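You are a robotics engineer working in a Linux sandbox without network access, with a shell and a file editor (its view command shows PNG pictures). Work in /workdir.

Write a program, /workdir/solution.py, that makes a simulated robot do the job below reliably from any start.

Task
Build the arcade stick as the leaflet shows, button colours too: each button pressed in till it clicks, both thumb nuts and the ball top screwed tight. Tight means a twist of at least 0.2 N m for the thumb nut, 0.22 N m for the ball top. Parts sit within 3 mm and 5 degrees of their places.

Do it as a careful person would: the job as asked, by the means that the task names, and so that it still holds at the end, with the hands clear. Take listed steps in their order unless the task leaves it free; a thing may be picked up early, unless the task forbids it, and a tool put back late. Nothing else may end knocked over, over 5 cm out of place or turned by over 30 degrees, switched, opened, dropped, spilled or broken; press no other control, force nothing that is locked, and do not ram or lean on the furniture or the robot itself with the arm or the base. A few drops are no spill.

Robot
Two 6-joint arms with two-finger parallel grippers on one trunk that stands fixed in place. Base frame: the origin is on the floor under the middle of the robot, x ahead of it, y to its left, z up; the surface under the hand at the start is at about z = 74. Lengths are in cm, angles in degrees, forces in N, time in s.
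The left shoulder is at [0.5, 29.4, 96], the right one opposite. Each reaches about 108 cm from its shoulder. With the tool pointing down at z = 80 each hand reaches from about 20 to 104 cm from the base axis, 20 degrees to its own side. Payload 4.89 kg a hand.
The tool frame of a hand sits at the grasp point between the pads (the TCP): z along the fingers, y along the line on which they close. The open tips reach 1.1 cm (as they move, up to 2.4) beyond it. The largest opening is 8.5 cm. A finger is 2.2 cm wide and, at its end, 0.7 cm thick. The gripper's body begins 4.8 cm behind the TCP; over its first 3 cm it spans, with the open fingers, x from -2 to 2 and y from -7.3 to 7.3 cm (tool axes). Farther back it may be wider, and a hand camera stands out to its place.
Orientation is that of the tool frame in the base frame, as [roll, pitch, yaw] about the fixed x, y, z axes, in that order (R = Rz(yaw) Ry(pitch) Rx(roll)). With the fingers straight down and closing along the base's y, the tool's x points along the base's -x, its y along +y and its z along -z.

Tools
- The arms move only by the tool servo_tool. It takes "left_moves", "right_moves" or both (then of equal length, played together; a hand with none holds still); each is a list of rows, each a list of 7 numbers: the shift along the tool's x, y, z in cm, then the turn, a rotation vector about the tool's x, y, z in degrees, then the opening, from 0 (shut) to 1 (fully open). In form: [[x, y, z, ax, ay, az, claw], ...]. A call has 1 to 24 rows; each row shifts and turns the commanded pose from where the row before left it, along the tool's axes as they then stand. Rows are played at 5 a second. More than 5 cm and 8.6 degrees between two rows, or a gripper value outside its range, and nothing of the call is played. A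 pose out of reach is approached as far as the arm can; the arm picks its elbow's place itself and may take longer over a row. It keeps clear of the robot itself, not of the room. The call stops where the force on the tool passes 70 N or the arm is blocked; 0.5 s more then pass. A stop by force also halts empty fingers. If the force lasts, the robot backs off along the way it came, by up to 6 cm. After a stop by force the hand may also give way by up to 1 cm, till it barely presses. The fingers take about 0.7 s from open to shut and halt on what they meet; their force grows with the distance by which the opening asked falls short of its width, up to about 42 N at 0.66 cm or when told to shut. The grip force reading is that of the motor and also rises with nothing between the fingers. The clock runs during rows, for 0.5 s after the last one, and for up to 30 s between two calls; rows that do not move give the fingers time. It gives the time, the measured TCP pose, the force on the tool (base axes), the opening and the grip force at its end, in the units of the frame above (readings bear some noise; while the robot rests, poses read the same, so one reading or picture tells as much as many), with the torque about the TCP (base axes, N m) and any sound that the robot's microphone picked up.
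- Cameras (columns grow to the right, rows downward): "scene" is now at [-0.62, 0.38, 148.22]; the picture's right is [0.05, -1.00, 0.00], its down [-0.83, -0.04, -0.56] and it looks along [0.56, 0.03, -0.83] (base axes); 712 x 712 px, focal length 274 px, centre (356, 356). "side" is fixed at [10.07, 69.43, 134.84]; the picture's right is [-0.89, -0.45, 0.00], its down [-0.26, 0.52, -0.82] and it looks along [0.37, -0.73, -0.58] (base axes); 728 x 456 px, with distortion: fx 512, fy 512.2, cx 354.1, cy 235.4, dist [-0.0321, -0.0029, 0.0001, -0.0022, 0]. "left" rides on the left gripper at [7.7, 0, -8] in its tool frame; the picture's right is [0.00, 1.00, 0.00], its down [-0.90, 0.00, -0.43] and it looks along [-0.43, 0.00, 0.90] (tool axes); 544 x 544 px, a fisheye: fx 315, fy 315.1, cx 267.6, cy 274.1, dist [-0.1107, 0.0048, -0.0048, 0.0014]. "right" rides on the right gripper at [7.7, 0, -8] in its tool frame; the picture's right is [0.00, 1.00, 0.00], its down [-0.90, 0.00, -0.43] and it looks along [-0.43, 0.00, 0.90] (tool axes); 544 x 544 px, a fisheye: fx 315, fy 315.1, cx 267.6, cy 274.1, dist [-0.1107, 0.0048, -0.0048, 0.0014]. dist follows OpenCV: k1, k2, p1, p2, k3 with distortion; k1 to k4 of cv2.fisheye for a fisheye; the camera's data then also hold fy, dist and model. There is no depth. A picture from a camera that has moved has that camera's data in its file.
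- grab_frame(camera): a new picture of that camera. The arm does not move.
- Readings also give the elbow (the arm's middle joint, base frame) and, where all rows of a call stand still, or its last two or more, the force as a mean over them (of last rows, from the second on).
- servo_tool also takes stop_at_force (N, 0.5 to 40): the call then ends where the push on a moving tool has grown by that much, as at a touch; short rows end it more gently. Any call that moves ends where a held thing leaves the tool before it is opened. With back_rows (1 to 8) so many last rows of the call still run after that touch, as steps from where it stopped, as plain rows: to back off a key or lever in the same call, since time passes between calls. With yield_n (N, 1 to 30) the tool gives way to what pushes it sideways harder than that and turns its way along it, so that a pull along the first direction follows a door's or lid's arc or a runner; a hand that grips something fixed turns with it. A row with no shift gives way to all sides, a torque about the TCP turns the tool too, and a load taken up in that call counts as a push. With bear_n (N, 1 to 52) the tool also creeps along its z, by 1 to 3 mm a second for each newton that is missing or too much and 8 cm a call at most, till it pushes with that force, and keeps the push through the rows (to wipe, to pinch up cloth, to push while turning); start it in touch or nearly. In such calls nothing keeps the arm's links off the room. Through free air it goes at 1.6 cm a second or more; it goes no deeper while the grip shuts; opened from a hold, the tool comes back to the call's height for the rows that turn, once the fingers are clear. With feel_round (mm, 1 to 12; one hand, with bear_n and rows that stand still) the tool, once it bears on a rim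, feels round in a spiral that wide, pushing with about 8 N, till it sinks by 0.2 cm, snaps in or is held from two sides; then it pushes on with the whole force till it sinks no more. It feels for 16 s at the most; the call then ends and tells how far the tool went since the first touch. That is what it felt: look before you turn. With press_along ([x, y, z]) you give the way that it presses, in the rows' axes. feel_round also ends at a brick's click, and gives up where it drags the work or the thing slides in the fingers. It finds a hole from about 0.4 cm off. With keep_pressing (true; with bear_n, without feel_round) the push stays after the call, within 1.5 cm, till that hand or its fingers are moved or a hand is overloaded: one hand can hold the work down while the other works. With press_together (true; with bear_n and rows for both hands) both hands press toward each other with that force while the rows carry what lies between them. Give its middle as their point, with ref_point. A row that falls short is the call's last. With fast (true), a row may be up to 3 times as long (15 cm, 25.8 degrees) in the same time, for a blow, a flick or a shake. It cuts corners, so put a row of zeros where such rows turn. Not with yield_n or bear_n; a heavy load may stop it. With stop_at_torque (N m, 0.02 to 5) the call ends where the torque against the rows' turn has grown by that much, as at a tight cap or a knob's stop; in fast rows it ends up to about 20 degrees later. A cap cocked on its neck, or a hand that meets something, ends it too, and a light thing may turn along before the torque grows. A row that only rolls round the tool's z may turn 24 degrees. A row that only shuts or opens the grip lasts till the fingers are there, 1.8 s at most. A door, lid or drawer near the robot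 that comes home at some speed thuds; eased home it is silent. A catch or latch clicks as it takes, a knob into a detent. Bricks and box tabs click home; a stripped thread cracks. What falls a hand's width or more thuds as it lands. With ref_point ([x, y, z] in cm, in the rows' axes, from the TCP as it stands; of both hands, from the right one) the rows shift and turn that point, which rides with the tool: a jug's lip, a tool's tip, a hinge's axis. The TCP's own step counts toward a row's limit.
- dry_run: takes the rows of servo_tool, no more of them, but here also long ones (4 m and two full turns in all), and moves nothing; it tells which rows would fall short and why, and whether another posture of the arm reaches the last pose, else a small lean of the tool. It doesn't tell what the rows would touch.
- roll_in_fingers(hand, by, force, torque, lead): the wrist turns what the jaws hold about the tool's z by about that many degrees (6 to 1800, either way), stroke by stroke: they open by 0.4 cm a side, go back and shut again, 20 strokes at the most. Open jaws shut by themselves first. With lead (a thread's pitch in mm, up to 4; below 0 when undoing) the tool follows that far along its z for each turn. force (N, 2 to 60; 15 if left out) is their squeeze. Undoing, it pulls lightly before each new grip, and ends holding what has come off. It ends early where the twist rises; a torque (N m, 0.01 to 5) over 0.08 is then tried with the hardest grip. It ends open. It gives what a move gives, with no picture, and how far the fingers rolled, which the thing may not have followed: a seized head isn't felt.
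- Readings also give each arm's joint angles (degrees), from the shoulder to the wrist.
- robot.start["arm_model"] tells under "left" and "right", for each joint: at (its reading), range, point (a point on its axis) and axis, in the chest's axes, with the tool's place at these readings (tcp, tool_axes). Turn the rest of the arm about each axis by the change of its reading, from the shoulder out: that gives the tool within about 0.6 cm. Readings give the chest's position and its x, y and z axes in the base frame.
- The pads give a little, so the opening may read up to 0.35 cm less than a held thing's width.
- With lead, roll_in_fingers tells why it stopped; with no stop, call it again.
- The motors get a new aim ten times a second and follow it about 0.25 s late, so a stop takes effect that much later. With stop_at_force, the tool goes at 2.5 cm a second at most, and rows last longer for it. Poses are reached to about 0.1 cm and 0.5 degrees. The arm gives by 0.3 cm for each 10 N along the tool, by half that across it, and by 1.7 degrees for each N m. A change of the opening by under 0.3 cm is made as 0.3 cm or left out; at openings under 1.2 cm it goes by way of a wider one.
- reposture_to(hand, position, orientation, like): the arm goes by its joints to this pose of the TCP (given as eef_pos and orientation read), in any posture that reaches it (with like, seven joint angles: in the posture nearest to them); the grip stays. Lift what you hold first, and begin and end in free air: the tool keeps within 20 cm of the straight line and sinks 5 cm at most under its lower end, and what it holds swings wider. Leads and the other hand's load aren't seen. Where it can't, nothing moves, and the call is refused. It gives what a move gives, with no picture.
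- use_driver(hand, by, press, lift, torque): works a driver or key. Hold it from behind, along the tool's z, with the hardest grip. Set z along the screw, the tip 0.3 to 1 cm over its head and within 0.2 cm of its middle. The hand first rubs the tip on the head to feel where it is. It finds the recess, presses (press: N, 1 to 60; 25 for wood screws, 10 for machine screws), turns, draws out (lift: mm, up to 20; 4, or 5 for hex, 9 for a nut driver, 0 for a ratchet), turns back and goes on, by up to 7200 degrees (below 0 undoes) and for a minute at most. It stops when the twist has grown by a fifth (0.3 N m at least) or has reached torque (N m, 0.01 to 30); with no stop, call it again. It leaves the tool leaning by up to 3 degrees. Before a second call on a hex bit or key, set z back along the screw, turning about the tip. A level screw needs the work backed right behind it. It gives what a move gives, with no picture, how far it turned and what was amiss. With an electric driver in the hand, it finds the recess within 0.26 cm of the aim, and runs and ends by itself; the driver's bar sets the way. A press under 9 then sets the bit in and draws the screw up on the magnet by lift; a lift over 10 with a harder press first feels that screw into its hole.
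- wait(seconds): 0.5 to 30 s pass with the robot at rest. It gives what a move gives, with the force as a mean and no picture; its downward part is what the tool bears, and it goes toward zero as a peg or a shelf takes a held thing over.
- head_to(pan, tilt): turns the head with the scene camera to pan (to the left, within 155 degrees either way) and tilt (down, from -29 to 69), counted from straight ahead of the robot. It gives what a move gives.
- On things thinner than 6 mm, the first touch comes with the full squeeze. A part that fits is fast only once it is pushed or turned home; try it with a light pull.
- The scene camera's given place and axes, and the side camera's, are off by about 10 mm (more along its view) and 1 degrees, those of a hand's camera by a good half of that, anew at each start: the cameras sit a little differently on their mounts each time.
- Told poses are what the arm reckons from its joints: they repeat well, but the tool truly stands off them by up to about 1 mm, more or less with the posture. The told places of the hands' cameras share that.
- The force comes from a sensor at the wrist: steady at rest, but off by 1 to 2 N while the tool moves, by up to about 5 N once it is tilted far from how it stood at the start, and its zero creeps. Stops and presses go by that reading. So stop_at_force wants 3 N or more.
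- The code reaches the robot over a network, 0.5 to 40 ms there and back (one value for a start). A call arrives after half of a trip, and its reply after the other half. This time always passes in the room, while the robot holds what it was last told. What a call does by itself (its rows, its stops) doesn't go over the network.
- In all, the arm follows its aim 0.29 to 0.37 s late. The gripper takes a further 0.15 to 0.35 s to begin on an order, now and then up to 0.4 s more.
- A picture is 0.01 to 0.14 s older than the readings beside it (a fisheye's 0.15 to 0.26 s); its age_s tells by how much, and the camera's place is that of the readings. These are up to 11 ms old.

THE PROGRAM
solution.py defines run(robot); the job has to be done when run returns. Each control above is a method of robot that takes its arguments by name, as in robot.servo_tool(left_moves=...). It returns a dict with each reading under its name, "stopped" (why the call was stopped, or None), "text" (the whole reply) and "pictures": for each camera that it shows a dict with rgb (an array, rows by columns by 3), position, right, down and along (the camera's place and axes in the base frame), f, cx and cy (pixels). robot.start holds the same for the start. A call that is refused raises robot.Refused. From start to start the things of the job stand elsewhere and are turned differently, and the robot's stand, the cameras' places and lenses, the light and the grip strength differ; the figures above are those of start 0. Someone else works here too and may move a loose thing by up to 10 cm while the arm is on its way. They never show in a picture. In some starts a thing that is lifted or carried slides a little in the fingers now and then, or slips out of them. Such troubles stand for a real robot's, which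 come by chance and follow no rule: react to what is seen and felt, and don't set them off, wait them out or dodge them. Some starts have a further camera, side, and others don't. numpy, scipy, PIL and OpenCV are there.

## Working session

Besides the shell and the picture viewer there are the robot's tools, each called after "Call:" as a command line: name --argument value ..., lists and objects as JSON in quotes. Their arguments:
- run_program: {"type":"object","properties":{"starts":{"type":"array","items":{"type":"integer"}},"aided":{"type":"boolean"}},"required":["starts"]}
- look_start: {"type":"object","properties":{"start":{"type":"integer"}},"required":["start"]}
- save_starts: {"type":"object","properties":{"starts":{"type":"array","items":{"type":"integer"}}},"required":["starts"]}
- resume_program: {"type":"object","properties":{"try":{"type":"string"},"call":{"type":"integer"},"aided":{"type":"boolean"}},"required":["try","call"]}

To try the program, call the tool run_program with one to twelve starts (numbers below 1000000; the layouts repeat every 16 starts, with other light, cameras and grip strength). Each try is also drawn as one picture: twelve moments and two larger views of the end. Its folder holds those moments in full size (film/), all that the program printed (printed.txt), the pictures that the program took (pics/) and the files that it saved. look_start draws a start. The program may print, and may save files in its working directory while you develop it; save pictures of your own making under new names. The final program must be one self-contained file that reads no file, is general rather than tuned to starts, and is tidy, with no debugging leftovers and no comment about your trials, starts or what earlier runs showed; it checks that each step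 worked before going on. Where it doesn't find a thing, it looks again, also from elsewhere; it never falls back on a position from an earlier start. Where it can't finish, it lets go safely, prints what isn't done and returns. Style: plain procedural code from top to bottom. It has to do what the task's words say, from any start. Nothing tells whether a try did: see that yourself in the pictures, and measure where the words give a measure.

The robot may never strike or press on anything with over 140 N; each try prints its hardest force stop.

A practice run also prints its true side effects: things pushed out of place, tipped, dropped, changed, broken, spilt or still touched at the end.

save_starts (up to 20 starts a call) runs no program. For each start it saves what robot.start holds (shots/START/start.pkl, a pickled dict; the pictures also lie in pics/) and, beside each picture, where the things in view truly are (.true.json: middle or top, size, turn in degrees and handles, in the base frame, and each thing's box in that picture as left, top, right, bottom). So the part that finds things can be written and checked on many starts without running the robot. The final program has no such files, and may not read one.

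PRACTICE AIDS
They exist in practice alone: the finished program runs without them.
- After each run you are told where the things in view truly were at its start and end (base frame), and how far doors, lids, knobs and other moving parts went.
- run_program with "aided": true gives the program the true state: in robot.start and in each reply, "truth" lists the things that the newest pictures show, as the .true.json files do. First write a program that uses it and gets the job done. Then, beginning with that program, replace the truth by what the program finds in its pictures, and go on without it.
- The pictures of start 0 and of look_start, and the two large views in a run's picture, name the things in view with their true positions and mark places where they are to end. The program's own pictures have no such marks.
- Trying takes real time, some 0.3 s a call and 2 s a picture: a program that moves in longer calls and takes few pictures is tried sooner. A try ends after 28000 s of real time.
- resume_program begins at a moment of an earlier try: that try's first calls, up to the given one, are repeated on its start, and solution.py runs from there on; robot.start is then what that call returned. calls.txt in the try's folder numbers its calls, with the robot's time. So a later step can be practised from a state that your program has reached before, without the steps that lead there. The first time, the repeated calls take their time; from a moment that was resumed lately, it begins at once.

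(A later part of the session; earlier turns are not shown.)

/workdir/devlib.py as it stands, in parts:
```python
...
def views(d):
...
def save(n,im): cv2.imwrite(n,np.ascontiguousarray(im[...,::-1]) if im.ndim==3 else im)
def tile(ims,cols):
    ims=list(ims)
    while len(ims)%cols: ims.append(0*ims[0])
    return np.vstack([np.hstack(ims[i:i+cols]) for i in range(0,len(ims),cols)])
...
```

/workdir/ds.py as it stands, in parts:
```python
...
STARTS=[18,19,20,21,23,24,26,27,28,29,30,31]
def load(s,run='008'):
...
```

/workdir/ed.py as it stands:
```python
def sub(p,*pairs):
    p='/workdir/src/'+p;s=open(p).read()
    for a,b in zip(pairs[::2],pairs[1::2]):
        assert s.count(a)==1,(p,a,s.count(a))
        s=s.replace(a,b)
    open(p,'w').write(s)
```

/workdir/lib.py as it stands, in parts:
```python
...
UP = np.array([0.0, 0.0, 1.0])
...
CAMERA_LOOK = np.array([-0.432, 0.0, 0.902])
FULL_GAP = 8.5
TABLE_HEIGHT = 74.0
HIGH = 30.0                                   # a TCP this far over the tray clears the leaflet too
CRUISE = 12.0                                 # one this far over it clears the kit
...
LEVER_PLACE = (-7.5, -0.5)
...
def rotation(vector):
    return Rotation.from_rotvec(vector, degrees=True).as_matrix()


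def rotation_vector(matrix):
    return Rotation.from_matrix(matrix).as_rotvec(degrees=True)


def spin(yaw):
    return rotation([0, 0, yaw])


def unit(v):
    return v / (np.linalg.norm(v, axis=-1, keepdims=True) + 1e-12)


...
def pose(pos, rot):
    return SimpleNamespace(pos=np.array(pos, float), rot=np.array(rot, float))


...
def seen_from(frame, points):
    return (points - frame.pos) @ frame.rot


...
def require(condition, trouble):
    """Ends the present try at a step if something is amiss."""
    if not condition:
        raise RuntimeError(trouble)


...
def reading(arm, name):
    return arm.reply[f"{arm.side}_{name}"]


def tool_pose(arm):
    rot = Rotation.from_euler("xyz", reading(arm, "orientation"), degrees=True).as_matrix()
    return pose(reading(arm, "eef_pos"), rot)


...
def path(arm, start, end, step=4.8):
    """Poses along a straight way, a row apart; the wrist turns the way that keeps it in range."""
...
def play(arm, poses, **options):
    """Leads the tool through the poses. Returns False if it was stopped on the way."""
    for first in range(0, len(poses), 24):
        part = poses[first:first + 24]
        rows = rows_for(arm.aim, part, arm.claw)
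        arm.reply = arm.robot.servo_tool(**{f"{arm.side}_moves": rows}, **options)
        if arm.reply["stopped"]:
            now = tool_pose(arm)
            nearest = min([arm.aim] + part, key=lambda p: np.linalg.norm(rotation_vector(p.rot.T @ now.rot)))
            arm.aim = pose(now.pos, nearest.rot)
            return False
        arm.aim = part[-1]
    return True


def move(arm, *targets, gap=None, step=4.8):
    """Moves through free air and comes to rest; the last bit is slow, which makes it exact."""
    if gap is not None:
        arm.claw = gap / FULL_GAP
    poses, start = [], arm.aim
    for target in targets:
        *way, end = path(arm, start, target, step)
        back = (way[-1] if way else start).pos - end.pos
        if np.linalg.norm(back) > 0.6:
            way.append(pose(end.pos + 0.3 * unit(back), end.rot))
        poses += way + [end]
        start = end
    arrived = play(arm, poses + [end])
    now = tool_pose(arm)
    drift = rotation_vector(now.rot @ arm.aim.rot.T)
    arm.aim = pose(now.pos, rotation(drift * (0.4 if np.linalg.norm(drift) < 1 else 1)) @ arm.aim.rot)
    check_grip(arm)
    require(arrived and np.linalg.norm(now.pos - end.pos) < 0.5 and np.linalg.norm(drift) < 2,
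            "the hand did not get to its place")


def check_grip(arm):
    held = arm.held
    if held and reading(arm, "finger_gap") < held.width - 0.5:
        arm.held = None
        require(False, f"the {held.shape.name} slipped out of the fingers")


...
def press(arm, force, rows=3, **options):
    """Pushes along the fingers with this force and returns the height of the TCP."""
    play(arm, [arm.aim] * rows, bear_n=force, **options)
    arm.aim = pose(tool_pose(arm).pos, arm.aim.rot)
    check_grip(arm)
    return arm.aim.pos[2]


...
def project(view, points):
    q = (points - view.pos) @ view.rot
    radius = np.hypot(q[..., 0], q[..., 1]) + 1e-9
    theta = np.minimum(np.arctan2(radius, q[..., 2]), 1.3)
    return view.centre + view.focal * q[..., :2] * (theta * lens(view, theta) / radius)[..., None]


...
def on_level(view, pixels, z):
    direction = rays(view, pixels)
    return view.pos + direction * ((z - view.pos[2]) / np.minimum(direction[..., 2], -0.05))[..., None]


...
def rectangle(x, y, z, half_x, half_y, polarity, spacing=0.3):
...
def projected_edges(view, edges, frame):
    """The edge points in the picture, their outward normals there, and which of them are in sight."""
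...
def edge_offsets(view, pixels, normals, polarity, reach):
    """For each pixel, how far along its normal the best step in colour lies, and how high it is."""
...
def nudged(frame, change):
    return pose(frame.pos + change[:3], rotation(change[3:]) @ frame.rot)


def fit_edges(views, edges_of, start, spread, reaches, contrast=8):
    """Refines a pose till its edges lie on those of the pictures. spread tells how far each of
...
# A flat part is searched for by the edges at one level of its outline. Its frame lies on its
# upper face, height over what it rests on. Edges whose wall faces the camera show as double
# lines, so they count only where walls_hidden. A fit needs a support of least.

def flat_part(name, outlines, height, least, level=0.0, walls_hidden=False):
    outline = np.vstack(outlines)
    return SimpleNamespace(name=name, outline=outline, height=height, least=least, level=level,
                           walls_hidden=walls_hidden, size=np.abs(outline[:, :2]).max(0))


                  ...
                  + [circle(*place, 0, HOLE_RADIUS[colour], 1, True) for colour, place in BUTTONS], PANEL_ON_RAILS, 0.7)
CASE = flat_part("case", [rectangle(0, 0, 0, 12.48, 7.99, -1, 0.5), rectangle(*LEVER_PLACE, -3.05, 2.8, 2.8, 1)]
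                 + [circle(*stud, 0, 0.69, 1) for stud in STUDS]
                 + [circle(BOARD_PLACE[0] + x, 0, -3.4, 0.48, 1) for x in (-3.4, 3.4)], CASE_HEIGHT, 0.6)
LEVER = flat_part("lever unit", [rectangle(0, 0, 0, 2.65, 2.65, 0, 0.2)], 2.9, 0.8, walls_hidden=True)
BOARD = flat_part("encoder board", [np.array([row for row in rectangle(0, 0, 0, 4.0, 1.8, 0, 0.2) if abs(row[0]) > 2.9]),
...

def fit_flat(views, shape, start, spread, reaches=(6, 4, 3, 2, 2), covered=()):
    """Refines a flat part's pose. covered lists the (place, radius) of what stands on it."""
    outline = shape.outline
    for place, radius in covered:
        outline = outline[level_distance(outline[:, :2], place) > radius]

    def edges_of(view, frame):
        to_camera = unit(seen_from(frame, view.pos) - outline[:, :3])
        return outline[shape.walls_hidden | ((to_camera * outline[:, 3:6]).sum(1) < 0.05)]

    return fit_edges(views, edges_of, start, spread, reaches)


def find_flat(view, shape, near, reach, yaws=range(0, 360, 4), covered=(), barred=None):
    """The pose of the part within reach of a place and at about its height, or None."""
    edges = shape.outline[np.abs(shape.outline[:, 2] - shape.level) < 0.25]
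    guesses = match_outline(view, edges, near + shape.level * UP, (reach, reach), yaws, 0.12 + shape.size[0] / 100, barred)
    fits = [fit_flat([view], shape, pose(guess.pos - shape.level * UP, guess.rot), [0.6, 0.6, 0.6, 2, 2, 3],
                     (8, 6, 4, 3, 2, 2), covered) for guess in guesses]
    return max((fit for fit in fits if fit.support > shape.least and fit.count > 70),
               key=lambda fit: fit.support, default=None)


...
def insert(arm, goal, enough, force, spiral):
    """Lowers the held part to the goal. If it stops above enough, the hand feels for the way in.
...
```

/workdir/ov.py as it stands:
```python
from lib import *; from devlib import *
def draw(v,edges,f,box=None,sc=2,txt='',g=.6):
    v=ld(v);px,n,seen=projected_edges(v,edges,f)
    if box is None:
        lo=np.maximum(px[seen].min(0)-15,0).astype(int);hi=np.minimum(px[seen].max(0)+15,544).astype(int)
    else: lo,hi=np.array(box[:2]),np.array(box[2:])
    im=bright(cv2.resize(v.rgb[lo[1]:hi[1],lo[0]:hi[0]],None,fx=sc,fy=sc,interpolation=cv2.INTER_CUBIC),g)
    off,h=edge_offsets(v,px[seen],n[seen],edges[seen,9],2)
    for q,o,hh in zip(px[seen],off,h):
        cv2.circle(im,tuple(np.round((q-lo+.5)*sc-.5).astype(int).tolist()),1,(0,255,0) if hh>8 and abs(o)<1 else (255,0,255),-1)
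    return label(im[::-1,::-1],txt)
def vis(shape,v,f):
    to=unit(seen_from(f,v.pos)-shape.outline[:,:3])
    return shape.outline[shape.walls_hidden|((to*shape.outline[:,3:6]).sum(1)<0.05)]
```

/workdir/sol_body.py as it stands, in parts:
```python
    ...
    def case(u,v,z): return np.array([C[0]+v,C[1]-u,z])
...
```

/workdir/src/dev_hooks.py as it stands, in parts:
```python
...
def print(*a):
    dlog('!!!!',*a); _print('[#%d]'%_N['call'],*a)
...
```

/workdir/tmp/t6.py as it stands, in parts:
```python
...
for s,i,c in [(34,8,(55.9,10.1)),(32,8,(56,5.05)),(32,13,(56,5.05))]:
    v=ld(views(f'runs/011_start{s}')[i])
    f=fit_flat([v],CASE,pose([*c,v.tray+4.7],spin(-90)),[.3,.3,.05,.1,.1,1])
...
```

View /workdir/tmp/a.png

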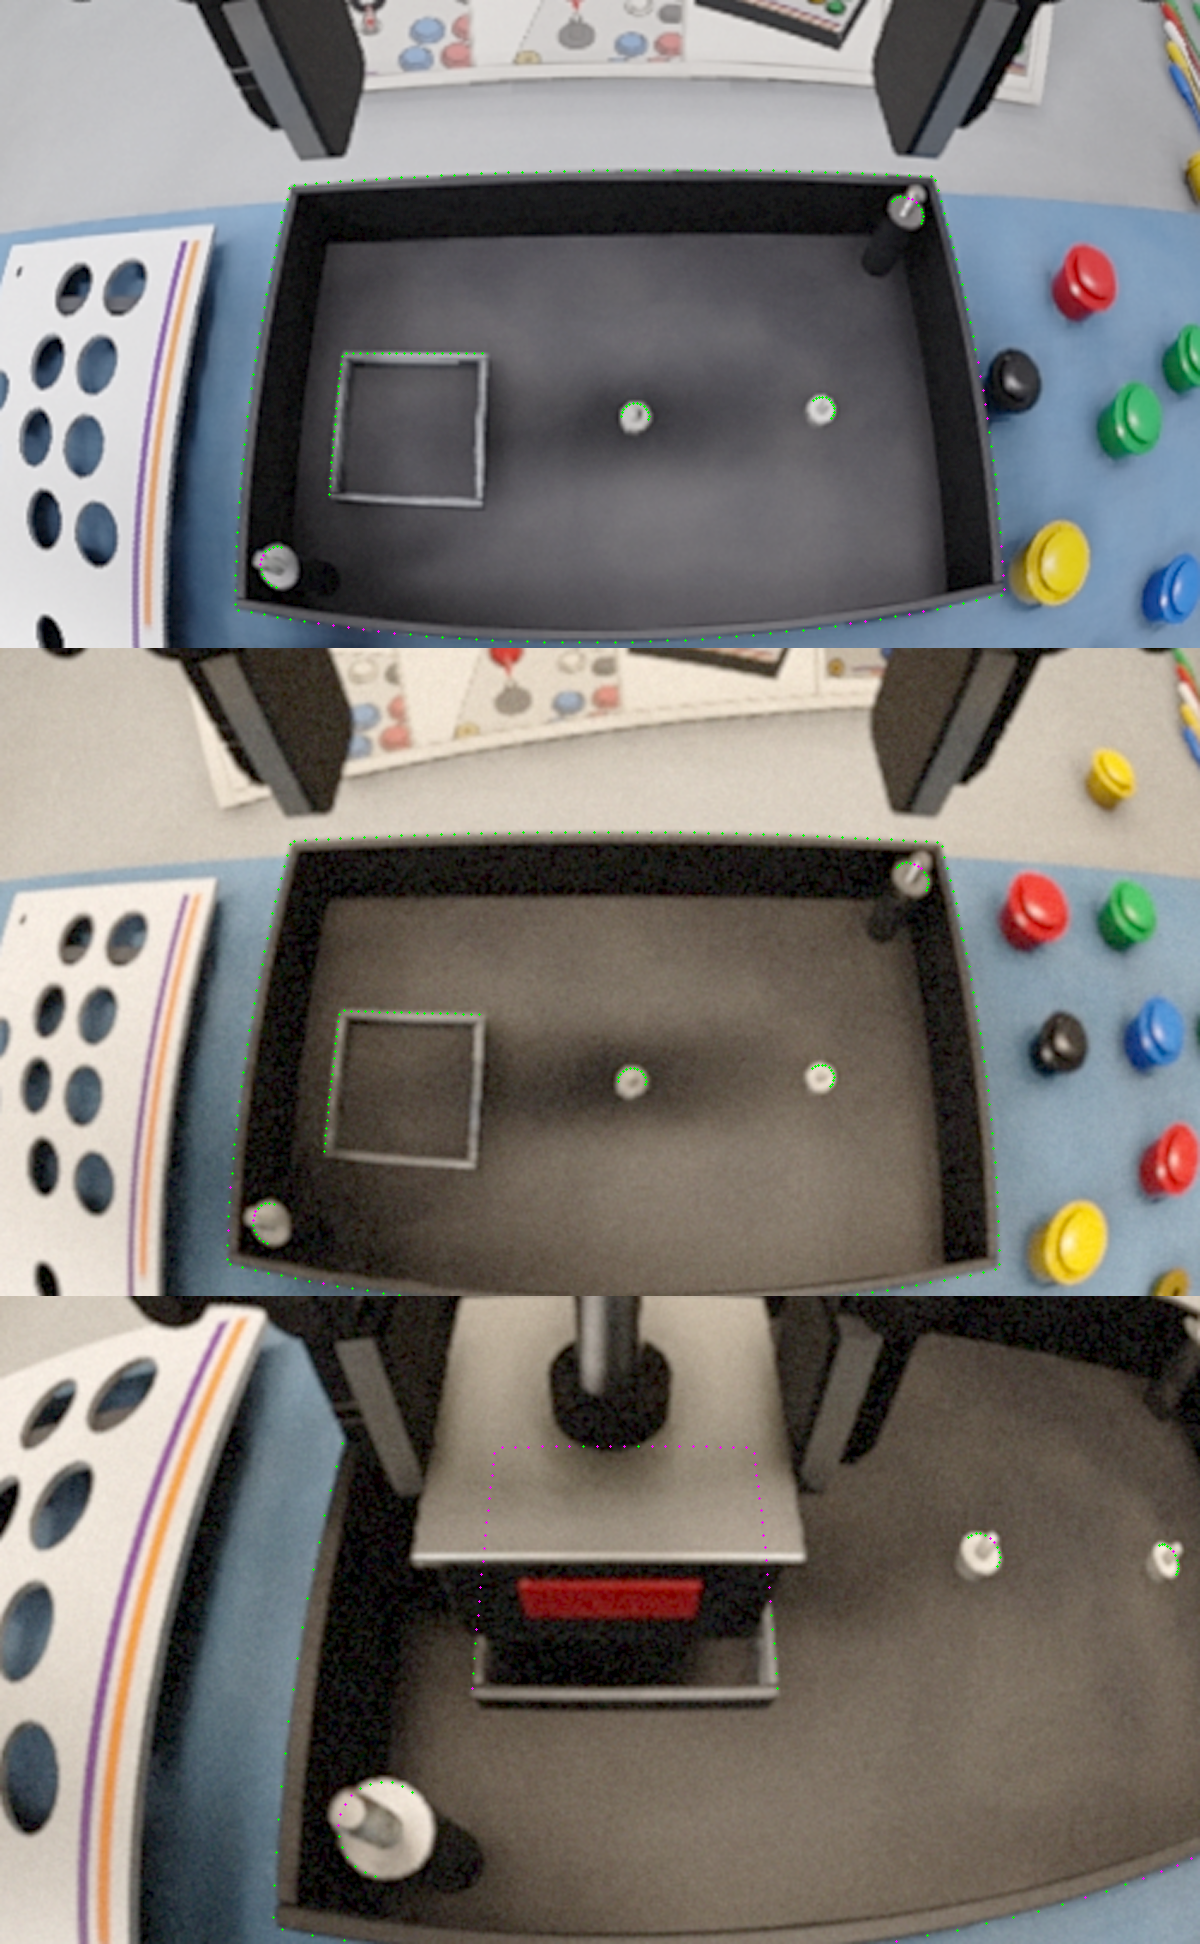

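```bash
cd /workdir && cat > tmp/t7.py <<'E'
import sys; sys.path.insert(0,'.')
from ov import *
from ds import load,STARTS
ims=[]
sets=[]
for s in (32,36,40):
    V=views(f'runs/011_start{s}')
    c=[v for v in V.values() if v.where.startswith('look_closely<mount_in_case')][:2]
    a=[v for v in V.values() if v.where.startswith('find_in_view<mount_in_case') and v.id<c[0].id]
    sets.append((s,a+c))
for s in STARTS[:6]:
    D=load(s);sets.append((s,[D.V[i] for i in (9,10,11,12)]))
for s,vs in sets:
    vs=[ld(v) for v in vs]
    t=[t for t in vs[-1].truth if 'unit' in t['name']][0]
    f=fit_flat(vs,LEVER,pose([*t['centre'][:2],77.55],spin(t['yaw'])),[.3,.3,.3,.01,.01,2])
    res={}
    for mode in('hidden','facing'):
      rows=[]
      for v in vs:
        to=unit(seen_from(f,v.pos)-LEVER.outline[:,:3]);d=(to*LEVER.outline[:,3:6]).sum(1)
        E=LEVER.outline[d<0.0] if mode=='hidden' else LEVER.outline[d>0.1]
        if not len(E): continue
        px,n,seen=projected_edges(v,E,f)
        if not seen.any(): continue
        o,h=edge_offsets(v,px[seen],n[seen],E[seen,9],2)
        rows.append((v,E[seen][h>8],n[seen][h>8],((px[seen]*n[seen]).sum(1)+o)[h>8]))
      res[mode]=rows
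    def miss(x,rows):
        g=nudged(f,np.r_[x[:3],0,0,x[3]])
        return np.concatenate([(project(v,(E[:,:3]+x[4]*E[:,3:6])@g.rot.T+g.pos)*n).sum(1)-goal for v,E,n,goal in rows])
    r=least_squares(miss,np.zeros(5),loss='cauchy',f_scale=.3,args=(res['hidden'],))
    print(s,'xy-truth',(f.pos[:2]+r.x[:2]-t['centre'][:2]).round(2),'z %.2f half %.3f res %.2f'%(f.pos[2]+r.x[2]-vs[0].tray*(s>31)-74.6*(s<32),2.65+r.x[4],np.median(abs(r.fun))),'facing px',[round(np.median(miss(r.x,[w])),2) for w in res['facing']])
    if s>31:
        g=nudged(f,np.r_[r.x[:3],0,0,r.x[3]]);E=LEVER.outline.copy();E[:,:3]+=r.x[4]*E[:,3:6]
        for v in vs[-2:]:
            c=project(v,g.pos).astype(int);ims.append(draw(v,E[::2],g,(c[0]-80,c[1]-80,c[0]+80,c[1]+80),3))
save('tmp/a.png',tile(ims,3))
E
python3 tmp/t7.py
```

```text
32 xy-truth [-0.01  0.1 ] z 3.13 half 2.608 res 0.17 facing px [np.float64(0.24), np.float64(-0.01), np.float64(0.59)]
36 xy-truth [0.09 0.12] z 3.23 half 2.594 res 0.13 facing px [np.float64(-0.49), np.float64(1.22), np.float64(-0.16)]
40 xy-truth [-0.01 -0.07] z 3.07 half 2.627 res 0.17 facing px [np.float64(0.6), np.float64(-0.14), np.float64(0.54)]
18 xy-truth [ 0.01 -0.06] z 3.37 half 2.518 res 0.23 facing px [np.float64(-2.1), np.float64(-1.93), np.float64(-2.09), np.float64(-2.79)]
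19 xy-truth [ 0.06 -0.07] z 3.17 half 2.597 res 0.26 facing px [np.float64(-0.74), np.float64(-0.55), np.float64(-0.92), np.float64(-0.5)]
20 xy-truth [-0.04  0.04] z 3.14 half 2.620 res 0.17 facing px [np.float64(0.08), np.float64(0.54), np.float64(0.21), np.float64(-0.11)]
21 xy-truth [-0.06  0.08] z 3.34 half 2.533 res 0.18 facing px [np.float64(-2.06), np.float64(-1.47), np.float64(-1.29), np.float64(-2.38)]
23 xy-truth [-0.09 -0.03] z 3.18 half 2.595 res 0.13 facing px [np.float64(-1.28), np.float64(-0.48), np.float64(-0.4), np.float64(-0.83)]
24 xy-truth [ 0.07 -0.03] z 3.25 half 2.579 res 0.17 facing px [np.float64(-0.61), np.float64(-0.46), np.float64(-0.35), np.float64(-2.05)]
```

View /workdir/tmp/a.png

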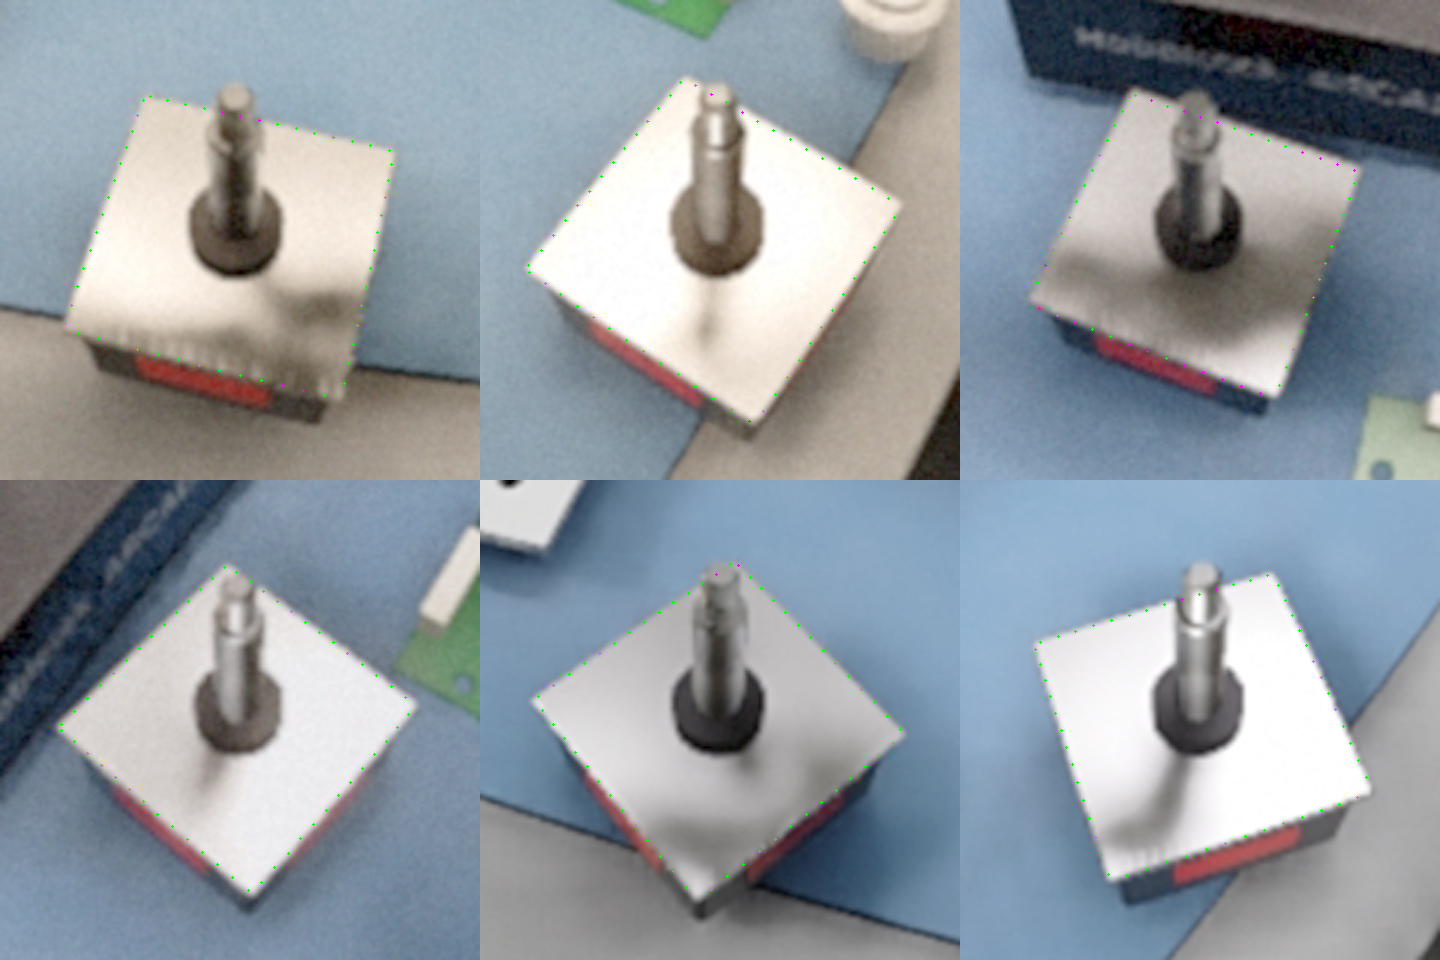

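```bash
cd /workdir && python3 - <<'E'
from ed import sub
sub('20_motion.py','''    poses, start = [], arm.aim
    for target in targets:
        *way, end = path(arm, start, target, step)
        back = (way[-1] if way else start).pos - end.pos
        if np.linalg.norm(back) > 0.6:
            way.append(pose(end.pos + 0.3 * unit(back), end.rot))
        poses += way + [end]
        start = end
    arrived = play(arm, poses + [end])
    now = tool_pose(arm)
    drift = rotation_vector(now.rot @ arm.aim.rot.T)
    arm.aim = pose(now.pos, rotation(drift * (0.4 if np.linalg.norm(drift) < 1 else 1)) @ arm.aim.rot)
    check_grip(arm)
    require(arrived and np.linalg.norm(now.pos - end.pos) < 0.5 and np.linalg.norm(drift) < 2,
            "the hand did not get to its place")
''','''    for corners in (targets, targets[-1:]):
        poses, start = [], arm.aim
        for corner in corners:
            *way, end = path(arm, start, corner, step)
            back = (way[-1] if way else start).pos - end.pos
            if np.linalg.norm(back) > 0.6:
                way.append(pose(end.pos + 0.3 * unit(back), end.rot))
            poses += way + [end]
            start = end
        arrived = play(arm, poses + [end])
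        now = tool_pose(arm)
        drift = rotation_vector(now.rot @ arm.aim.rot.T)
        arm.aim = pose(now.pos, rotation(drift * (0.4 if np.linalg.norm(drift) < 1 else 1)) @ arm.aim.rot)
        check_grip(arm)
        require(arrived, "the hand was stopped on its way")
        if np.linalg.norm(now.pos - end.pos) < 0.3 and np.linalg.norm(drift) < 1:
            return
    require(np.linalg.norm(now.pos - end.pos) < 0.6 and np.linalg.norm(drift) < 2, "the hand did not get to its place")
''','''    arm.aim = pose(tool_pose(arm).pos, arm.aim.rot)
    check_grip(arm)
    return arm.aim.pos[2]
''','''    now = tool_pose(arm)
    arm.aim = pose(now.pos + GIVE * abs(reading(arm, "contact_force")[2]) * now.rot[:, 2], arm.aim.rot)
    check_grip(arm)
    return now.pos[2]
''')
sub('10_base.py','''FULL_GAP = 8.5
''','''FULL_GAP = 8.5
GIVE = 0.04                                   # how far a pressing hand stays short of its aim, per N
''')
sub('35_flat.py','''# upper face, height over what it rests on. Edges whose wall faces the camera show as double
# lines, so they count only where walls_hidden. A fit needs a support of least.

def flat_part(name, outlines, height, least, level=0.0, walls_hidden=False):
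    outline = np.vstack(outlines)
    return SimpleNamespace(name=name, outline=outline, height=height, least=least, level=level,
                           walls_hidden=walls_hidden, size=np.abs(outline[:, :2]).max(0))
''','''# upper face, height over what it rests on. Where a wall faces the camera, the edge shows as a
# double line and is left out, unless wall tells how far down that wall the clear edge lies.
# A fit needs a support of least.

def flat_part(name, outlines, height, least, level=0.0, wall=None):
    outline = np.vstack(outlines)
    return SimpleNamespace(name=name, outline=outline, height=height, least=least, level=level, wall=wall,
                           size=np.abs(outline[:, :2]).max(0))
''','''[rectangle(0, 0, 0, 2.65, 2.65, 0, 0.2)], 2.9, 0.8, walls_hidden=True)''','''[rectangle(0, 0, 0, 2.625, 2.625, 0, 0.2)], 3.1, 0.8, wall=0.2)''',
'''def fit_flat(views, shape, start, spread, reaches=(6, 4, 3, 2, 2), covered=()):
    """Refines a flat part's pose. covered lists the (place, radius) of what stands on it."""
''','''def flat_edges(shape, covered=()):
    """A function that gives the part's visible edges for a view and a pose. covered lists the
    (place, radius) of what stands on it."""
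''','''        to_camera = unit(seen_from(frame, view.pos) - outline[:, :3])
        return outline[shape.walls_hidden | ((to_camera * outline[:, 3:6]).sum(1) < 0.05)]

    return fit_edges(views, edges_of, start, spread, reaches)
''','''        walled = (unit(seen_from(frame, view.pos) - outline[:, :3]) * outline[:, 3:6]).sum(1) > 0.05
        if shape.wall is None:
            return outline[~walled]
        return outline - np.outer(walled, shape.wall * np.eye(10)[2])

    return edges_of


def fit_flat(views, shape, start, spread, reaches=(6, 4, 3, 2, 2), covered=()):
    return fit_edges(views, flat_edges(shape, covered), start, spread, reaches)
''','''    fits = [fit_flat([view], shape, pose(guess.pos - shape.level * UP, guess.rot), [0.6, 0.6, 0.6, 2, 2, 3],
                     (8, 6, 4, 3, 2, 2), covered) for guess in guesses]
''','''    spread = [0.6, 0.6, 0.03, 0.1, 0.1, 3] if shape is CASE else [0.6, 0.6, 0.6, 2, 2, 3]
    fits = [fit_flat([view], shape, pose(guess.pos - shape.level * UP, guess.rot), spread, (8, 6, 4, 3, 2, 2), covered)
            for guess in guesses]
''','''[rectangle(0, 0, 0, 12.48, 7.99, -1, 0.5), rectangle(*LEVER_PLACE, -3.05, 2.8, 2.8, 1)]''',
'''[rectangle(0, 0, 0, 12.48, 7.99, -1, 0.5), rectangle(*LEVER_PLACE, -3.05, 2.8, 2.8, 1)]''')
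E
./mk.sh
cat > tmp/t8.py <<'E'
import sys; sys.path.insert(0,'.')
from ov import *
from ds import load,STARTS
import lib
sets=[]
for s,c in ((32,(56,5)),(34,(56,10)),(36,(56,5)),(40,(46,10))):
    V=views(f'runs/011_start{s}');sets.append((s,c,[v for v in V.values() if v.where=='find_in_view<get_bearings' and v.id>1][:2]))
for s in STARTS:
    D=load(s);sets.append((s,D.case.pos[:2],[D.V[8],D.V[7]]))
base=CASE.outline
for name,extra in (('as is',[]),('inner',[rectangle(0,0,0,12.2,7.7,1,0.5)*[1,1,1,-1,-1,1,1,1,1,1]])):
  CASE.outline=np.vstack([base]+extra)
  for s,c,vs in sets:
    o=[]
    for v in vs:
        ld(v);tray=getattr(v,'tray',74.6)
        f=find_flat(v,CASE,on_level(v,v.centre,tray+4.7),20)
        o.append('None' if f is None else '%.2f %s'%(f.support,(f.pos[:2]-c).round(2)))
    print(name,s,o)
E
OMP_NUM_THREADS=1 python3 tmp/t8.py
```

```text
as is 32 ['0.95 [-0.03  0.03]', '0.95 [-0.04  0.07]']
as is 34 ['0.92 [-0.13  0.03]', '0.90 [-0.13  0.08]']
as is 36 ['0.95 [0.07 0.03]', '0.84 [0.12 0.04]']
as is 40 ['None', '0.86 [-0.03 -0.09]']
as is 18 ['0.96 [-0.05 -0.09]', '0.91 [ 0.02 -0.07]']
as is 19 ['0.93 [ 0.03 -0.16]', '0.87 [ 0.02 -0.09]']
as is 20 ['0.80 [-0.1   0.01]', '0.76 [-0.21  0.01]']
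as is 21 ['0.97 [ 0.03 -0.07]', '0.85 [-0.2  -0.02]']
as is 23 ['0.87 [-0.09 -0.16]', '0.72 [-0.2  -0.12]']
as is 24 ['0.96 [ 0.03 -0.08]', '0.92 [ 0.05 -0.01]']
as is 26 ['0.91 [0.08 0.05]', '0.78 [0.08 0.07]']
as is 27 ['0.96 [-0.02 -0.13]', '0.76 [-0.07 -0.06]']
as is 28 ['0.96 [-0.18 -0.11]', '0.77 [ 0.02 -0.05]']
as is 29 ['0.93 [0.13 0.01]', '0.75 [0.1  0.13]']
as is 30 ['0.87 [-0.12  0.07]', '0.81 [-0.08  0.07]']
as is 31 ['0.96 [ 0.12 -0.17]', '0.84 [ 0.16 -0.1 ]']
inner 32 ['0.96 [-0.    0.03]', '0.91 [-0.01  0.07]']
inner 34 ['0.94 [-0.1   0.03]', '0.91 [-0.1   0.08]']
inner 36 ['0.95 [0.14 0.03]', '0.86 [0.14 0.04]']
inner 40 ['None', '0.86 [-0.03 -0.09]']
inner 18 ['0.91 [-0.03 -0.09]', '0.90 [ 0.06 -0.08]']
inner 19 ['0.87 [ 0.03 -0.16]', '0.91 [ 0.05 -0.1 ]']
inner 20 ['0.77 [-0.06  0.01]', '0.77 [-0.19 -0.03]']
inner 21 ['0.90 [ 0.02 -0.07]', '0.85 [-0.21 -0.04]']
inner 23 ['0.88 [-0.08 -0.16]', '0.76 [-0.19 -0.14]']
inner 24 ['0.93 [ 0.06 -0.08]', '0.90 [ 0.09 -0.03]']
inner 26 ['0.82 [0.1  0.05]', '0.74 [0.1  0.05]']
inner 27 ['0.86 [ 0.01 -0.13]', '0.77 [-0.03 -0.09]']
inner 28 ['0.90 [-0.16 -0.11]', '0.84 [ 0.08 -0.07]']
inner 29 ['0.87 [0.14 0.01]', '0.76 [0.12 0.08]']
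inner 30 ['0.77 [-0.13  0.07]', '0.87 [-0.07  0.05]']
inner 31 ['0.83 [ 0.15 -0.17]', '0.79 [ 0.21 -0.11]']
```

```bash
cd /workdir && wc -l src/* && cat src/10_base.py src/20_motion.py
```

```text
  114 src/10_base.py
  147 src/20_motion.py
  216 src/30_camera.py
   89 src/35_flat.py
   47 src/40_blobs.py
  129 src/45_round.py
  219 src/50_bench.py
  152 src/60_handle.py
  246 src/70_steps.py
   42 src/90_run.py
   84 src/dev_hooks.py
 1485 total
"""Builds the arcade stick of the leaflet. Lengths are in cm, angles in degrees, forces in N."""
from types import SimpleNamespace

import cv2
import numpy as np
from scipy.optimize import least_squares
from scipy.spatial.transform import Rotation

# ---------------------------------------------------------------- the robot

UP = np.array([0.0, 0.0, 1.0])
DOWN = np.diag([-1.0, 1.0, -1.0])             # tool frame with the fingers straight down
CAMERA_PLACE = np.array([7.7, 0.0, -8.0])     # hand camera, in the tool frame
CAMERA_LOOK = np.array([-0.432, 0.0, 0.902])
FULL_GAP = 8.5
GIVE = 0.04                                   # how far a pressing hand stays short of its aim, per N
TABLE_HEIGHT = 74.0
HIGH = 30.0                                   # a TCP this far over the tray clears the leaflet too
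CRUISE = 12.0                                 # one this far over it clears the kit

# ---------------------------------------------------------------- the kit
# Panel and case share one frame: x to the right, y to the back, z = 0 on the upper face or rim.

TRAY_THICKNESS = 0.6
PANEL_THICKNESS = 0.4
PANEL_ON_RAILS = 2.2                          # its upper face over the tray, as delivered
CASE_HEIGHT = 4.7
CASE_HALF = (12.5, 8.0)
LEVER_PLACE = (-7.5, -0.5)
BOARD_PLACE = (4.0, 0.0)
STUDS = [(-10.8, -6.3), (10.8, 6.3)]
PANEL_WEB = (0.1, -1.25)                      # solid panel near its middle
BUTTONS = [("white", (-3.0, 5.7)), ("black", (0.5, 5.7)), ("white", (4.0, 5.7)),
           ("blue", (-1.8, 0.0)), ("red", (2.0, 1.4)), ("yellow", (5.8, 1.4)), ("green", (9.6, 0.6)),
           ("blue", (-1.8, -3.9)), ("red", (2.0, -2.5)), ("yellow", (5.8, -2.5)), ("green", (9.6, -3.3))]
HOLE_RADIUS = {"white": 1.2, "black": 1.2, "blue": 1.5, "red": 1.5, "yellow": 1.5, "green": 1.5}


# ---------------------------------------------------------------- geometry

def rotation(vector):
    return Rotation.from_rotvec(vector, degrees=True).as_matrix()


def rotation_vector(matrix):
    return Rotation.from_matrix(matrix).as_rotvec(degrees=True)


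def spin(yaw):
    return rotation([0, 0, yaw])


def unit(v):
    return v / (np.linalg.norm(v, axis=-1, keepdims=True) + 1e-12)


def wrap(angle, period=360):
    return (angle + period / 2) % period - period / 2


def heading(v):
    return np.degrees(np.arctan2(v[1], v[0]))


def angle_between(a, b):
    return np.degrees(np.arccos(np.clip(unit(a) @ unit(b), -1, 1)))


def swing(a, b):
    """The shortest rotation that takes direction a to direction b, as a rotation vector."""
    axis = np.cross(a, b)
    if np.linalg.norm(axis) < 1e-9:
        axis = np.cross(a, [0.6, 0.8, 0.0])
    return unit(axis) * angle_between(a, b)


def pose(pos, rot):
    return SimpleNamespace(pos=np.array(pos, float), rot=np.array(rot, float))


def point_of(frame, x, y, z=0.0):
    return frame.pos + frame.rot @ [x, y, z]


def seen_from(frame, points):
    return (points - frame.pos) @ frame.rot


def level_distance(a, b):
    return np.linalg.norm((np.asarray(a) - b)[..., :2], axis=-1)


def tilt_of(frame):
    return angle_between(frame.rot[:, 2], UP)


def compose(a, b):
    return pose(a.pos + a.rot @ b.pos, a.rot @ b.rot)


def inverse(a):
    return pose(-a.rot.T @ a.pos, a.rot.T)


def tool_rotation(yaw, pitch=0.0):
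    """Fingers down at this yaw; a positive pitch swings the hand's camera side upward."""
    return spin(yaw) @ rotation([0, pitch, 0]) @ DOWN


def tip_reach(gap):
    """How far the finger tips stand beyond the TCP."""
    return float(np.interp(gap, [1.7, 3.45, 5.13, 6.84, 8.5], [2.42, 2.33, 2.08, 1.7, 1.1]))


# ---------------------------------------------------------------- moving an arm

def require(condition, trouble):
    """Ends the present try at a step if something is amiss."""
    if not condition:
        raise RuntimeError(trouble)


def new_arm(robot, side):
    joint = robot.start["arm_model"][side]["point"][0]
    arm = SimpleNamespace(robot=robot, side=side, base=np.array(joint[:2]), reply=robot.start,
                          claw=1.0, held=None, mount=np.zeros(6), tray=TABLE_HEIGHT + TRAY_THICKNESS)
    arm.aim = tool_pose(arm)
    return arm


def reading(arm, name):
    return arm.reply[f"{arm.side}_{name}"]


def tool_pose(arm):
    rot = Rotation.from_euler("xyz", reading(arm, "orientation"), degrees=True).as_matrix()
    return pose(reading(arm, "eef_pos"), rot)


def natural_yaw(arm, pos):
    """The yaw at which the last joint is in the middle of its range."""
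    away = pos[:2] - arm.base
    offset = np.degrees(np.arcsin(min(1.0, 13.3 / np.linalg.norm(away))))
    return heading(away) + (offset if arm.side == "left" else -offset)


def yaw_and_lean(arm, tool):
    lean = swing(-UP, tool.rot[:, 2])
    yaw = heading(-(rotation(-lean) @ tool.rot)[:, 0])
    middle = natural_yaw(arm, tool.pos)
    return middle + wrap(yaw - middle), lean


def path(arm, start, end, step=4.8):
    """Poses along a straight way, a row apart; the wrist turns the way that keeps it in range."""
    (yaw0, lean0), (yaw1, lean1) = yaw_and_lean(arm, start), yaw_and_lean(arm, end)
    turn = np.hypot(yaw1 - yaw0, np.linalg.norm(lean1 - lean0))
    count = max(1, int(np.ceil(max(np.linalg.norm(end.pos - start.pos) / step, turn / 8.2))))
    return [pose(start.pos + s * (end.pos - start.pos),
                 rotation(lean0 + s * (lean1 - lean0)) @ tool_rotation(yaw0 + s * (yaw1 - yaw0)))
            for s in np.arange(1, count + 1) / count]


def rows_for(start, poses, claw):
    rows = []
    for target in poses:
        step = compose(inverse(start), target)
        rows.append([*step.pos.tolist(), *rotation_vector(step.rot).tolist(), float(claw)])
        start = target
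    return rows


def play(arm, poses, **options):
    """Leads the tool through the poses. Returns False if it was stopped on the way."""
    for first in range(0, len(poses), 24):
        part = poses[first:first + 24]
        rows = rows_for(arm.aim, part, arm.claw)
        arm.reply = arm.robot.servo_tool(**{f"{arm.side}_moves": rows}, **options)
        if arm.reply["stopped"]:
            now = tool_pose(arm)
            nearest = min([arm.aim] + part, key=lambda p: np.linalg.norm(rotation_vector(p.rot.T @ now.rot)))
            arm.aim = pose(now.pos, nearest.rot)
            return False
        arm.aim = part[-1]
    return True


def move(arm, *targets, gap=None, step=4.8):
    """Moves through free air and comes to rest; the last bit is slow, which makes it exact."""
    if gap is not None:
        arm.claw = gap / FULL_GAP
    for corners in (targets, targets[-1:]):
        poses, start = [], arm.aim
        for corner in corners:
            *way, end = path(arm, start, corner, step)
            back = (way[-1] if way else start).pos - end.pos
            if np.linalg.norm(back) > 0.6:
                way.append(pose(end.pos + 0.3 * unit(back), end.rot))
            poses += way + [end]
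            start = end
        arrived = play(arm, poses + [end])
        now = tool_pose(arm)
        drift = rotation_vector(now.rot @ arm.aim.rot.T)
        arm.aim = pose(now.pos, rotation(drift * (0.4 if np.linalg.norm(drift) < 1 else 1)) @ arm.aim.rot)
        check_grip(arm)
        require(arrived, "the hand was stopped on its way")
        if np.linalg.norm(now.pos - end.pos) < 0.3 and np.linalg.norm(drift) < 1:
            return
    require(np.linalg.norm(now.pos - end.pos) < 0.6 and np.linalg.norm(drift) < 2, "the hand did not get to its place")


def check_grip(arm):
    held = arm.held
    if held and reading(arm, "finger_gap") < held.width - 0.5:
        arm.held = None
        require(False, f"the {held.shape.name} slipped out of the fingers")


def at_height(tool, z):
    return pose([tool.pos[0], tool.pos[1], z], tool.rot)


def travel(arm, target, height, **options):
    """Goes up to this height at least, across, and down to the target."""
    height = max(height, target.pos[2])
    corners = [at_height(arm.aim, height)] if arm.aim.pos[2] < height - 0.3 else []
    corners += [at_height(target, height)] if target.pos[2] < height - 0.3 else []
    move(arm, *corners, target, **options)


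def feel_down(arm, z, force=4, step=0.25):
    """Goes slowly down to z or to a touch, and returns the height of the TCP."""
    play(arm, path(arm, arm.aim, at_height(arm.aim, z), step), stop_at_force=force)
    check_grip(arm)
    return tool_pose(arm).pos[2]


def press(arm, force, rows=3, **options):
    """Pushes along the fingers with this force and returns the height of the TCP."""
    play(arm, [arm.aim] * rows, bear_n=force, **options)
    now = tool_pose(arm)
    arm.aim = pose(now.pos + GIVE * abs(reading(arm, "contact_force")[2]) * now.rot[:, 2], arm.aim.rot)
    check_grip(arm)
    return now.pos[2]


def set_gap(arm, gap):
    arm.claw = gap / FULL_GAP
    play(arm, [arm.aim])
    return reading(arm, "finger_gap")


def touch_height(arm, spot, margin):
    """Feels with the shut finger tips how high the surface near this spot is."""
    tool = pose(spot + tip_reach(0) * UP, arm.aim.rot)
    move(arm, at_height(tool, max(arm.aim.pos[2], tool.pos[2] + margin)), gap=0)
    set_gap(arm, 0)
    move(arm, at_height(tool, tool.pos[2] + margin))
    return feel_down(arm, tool.pos[2] - min(margin, 1.2), 3, 0.2) - tip_reach(0)
```

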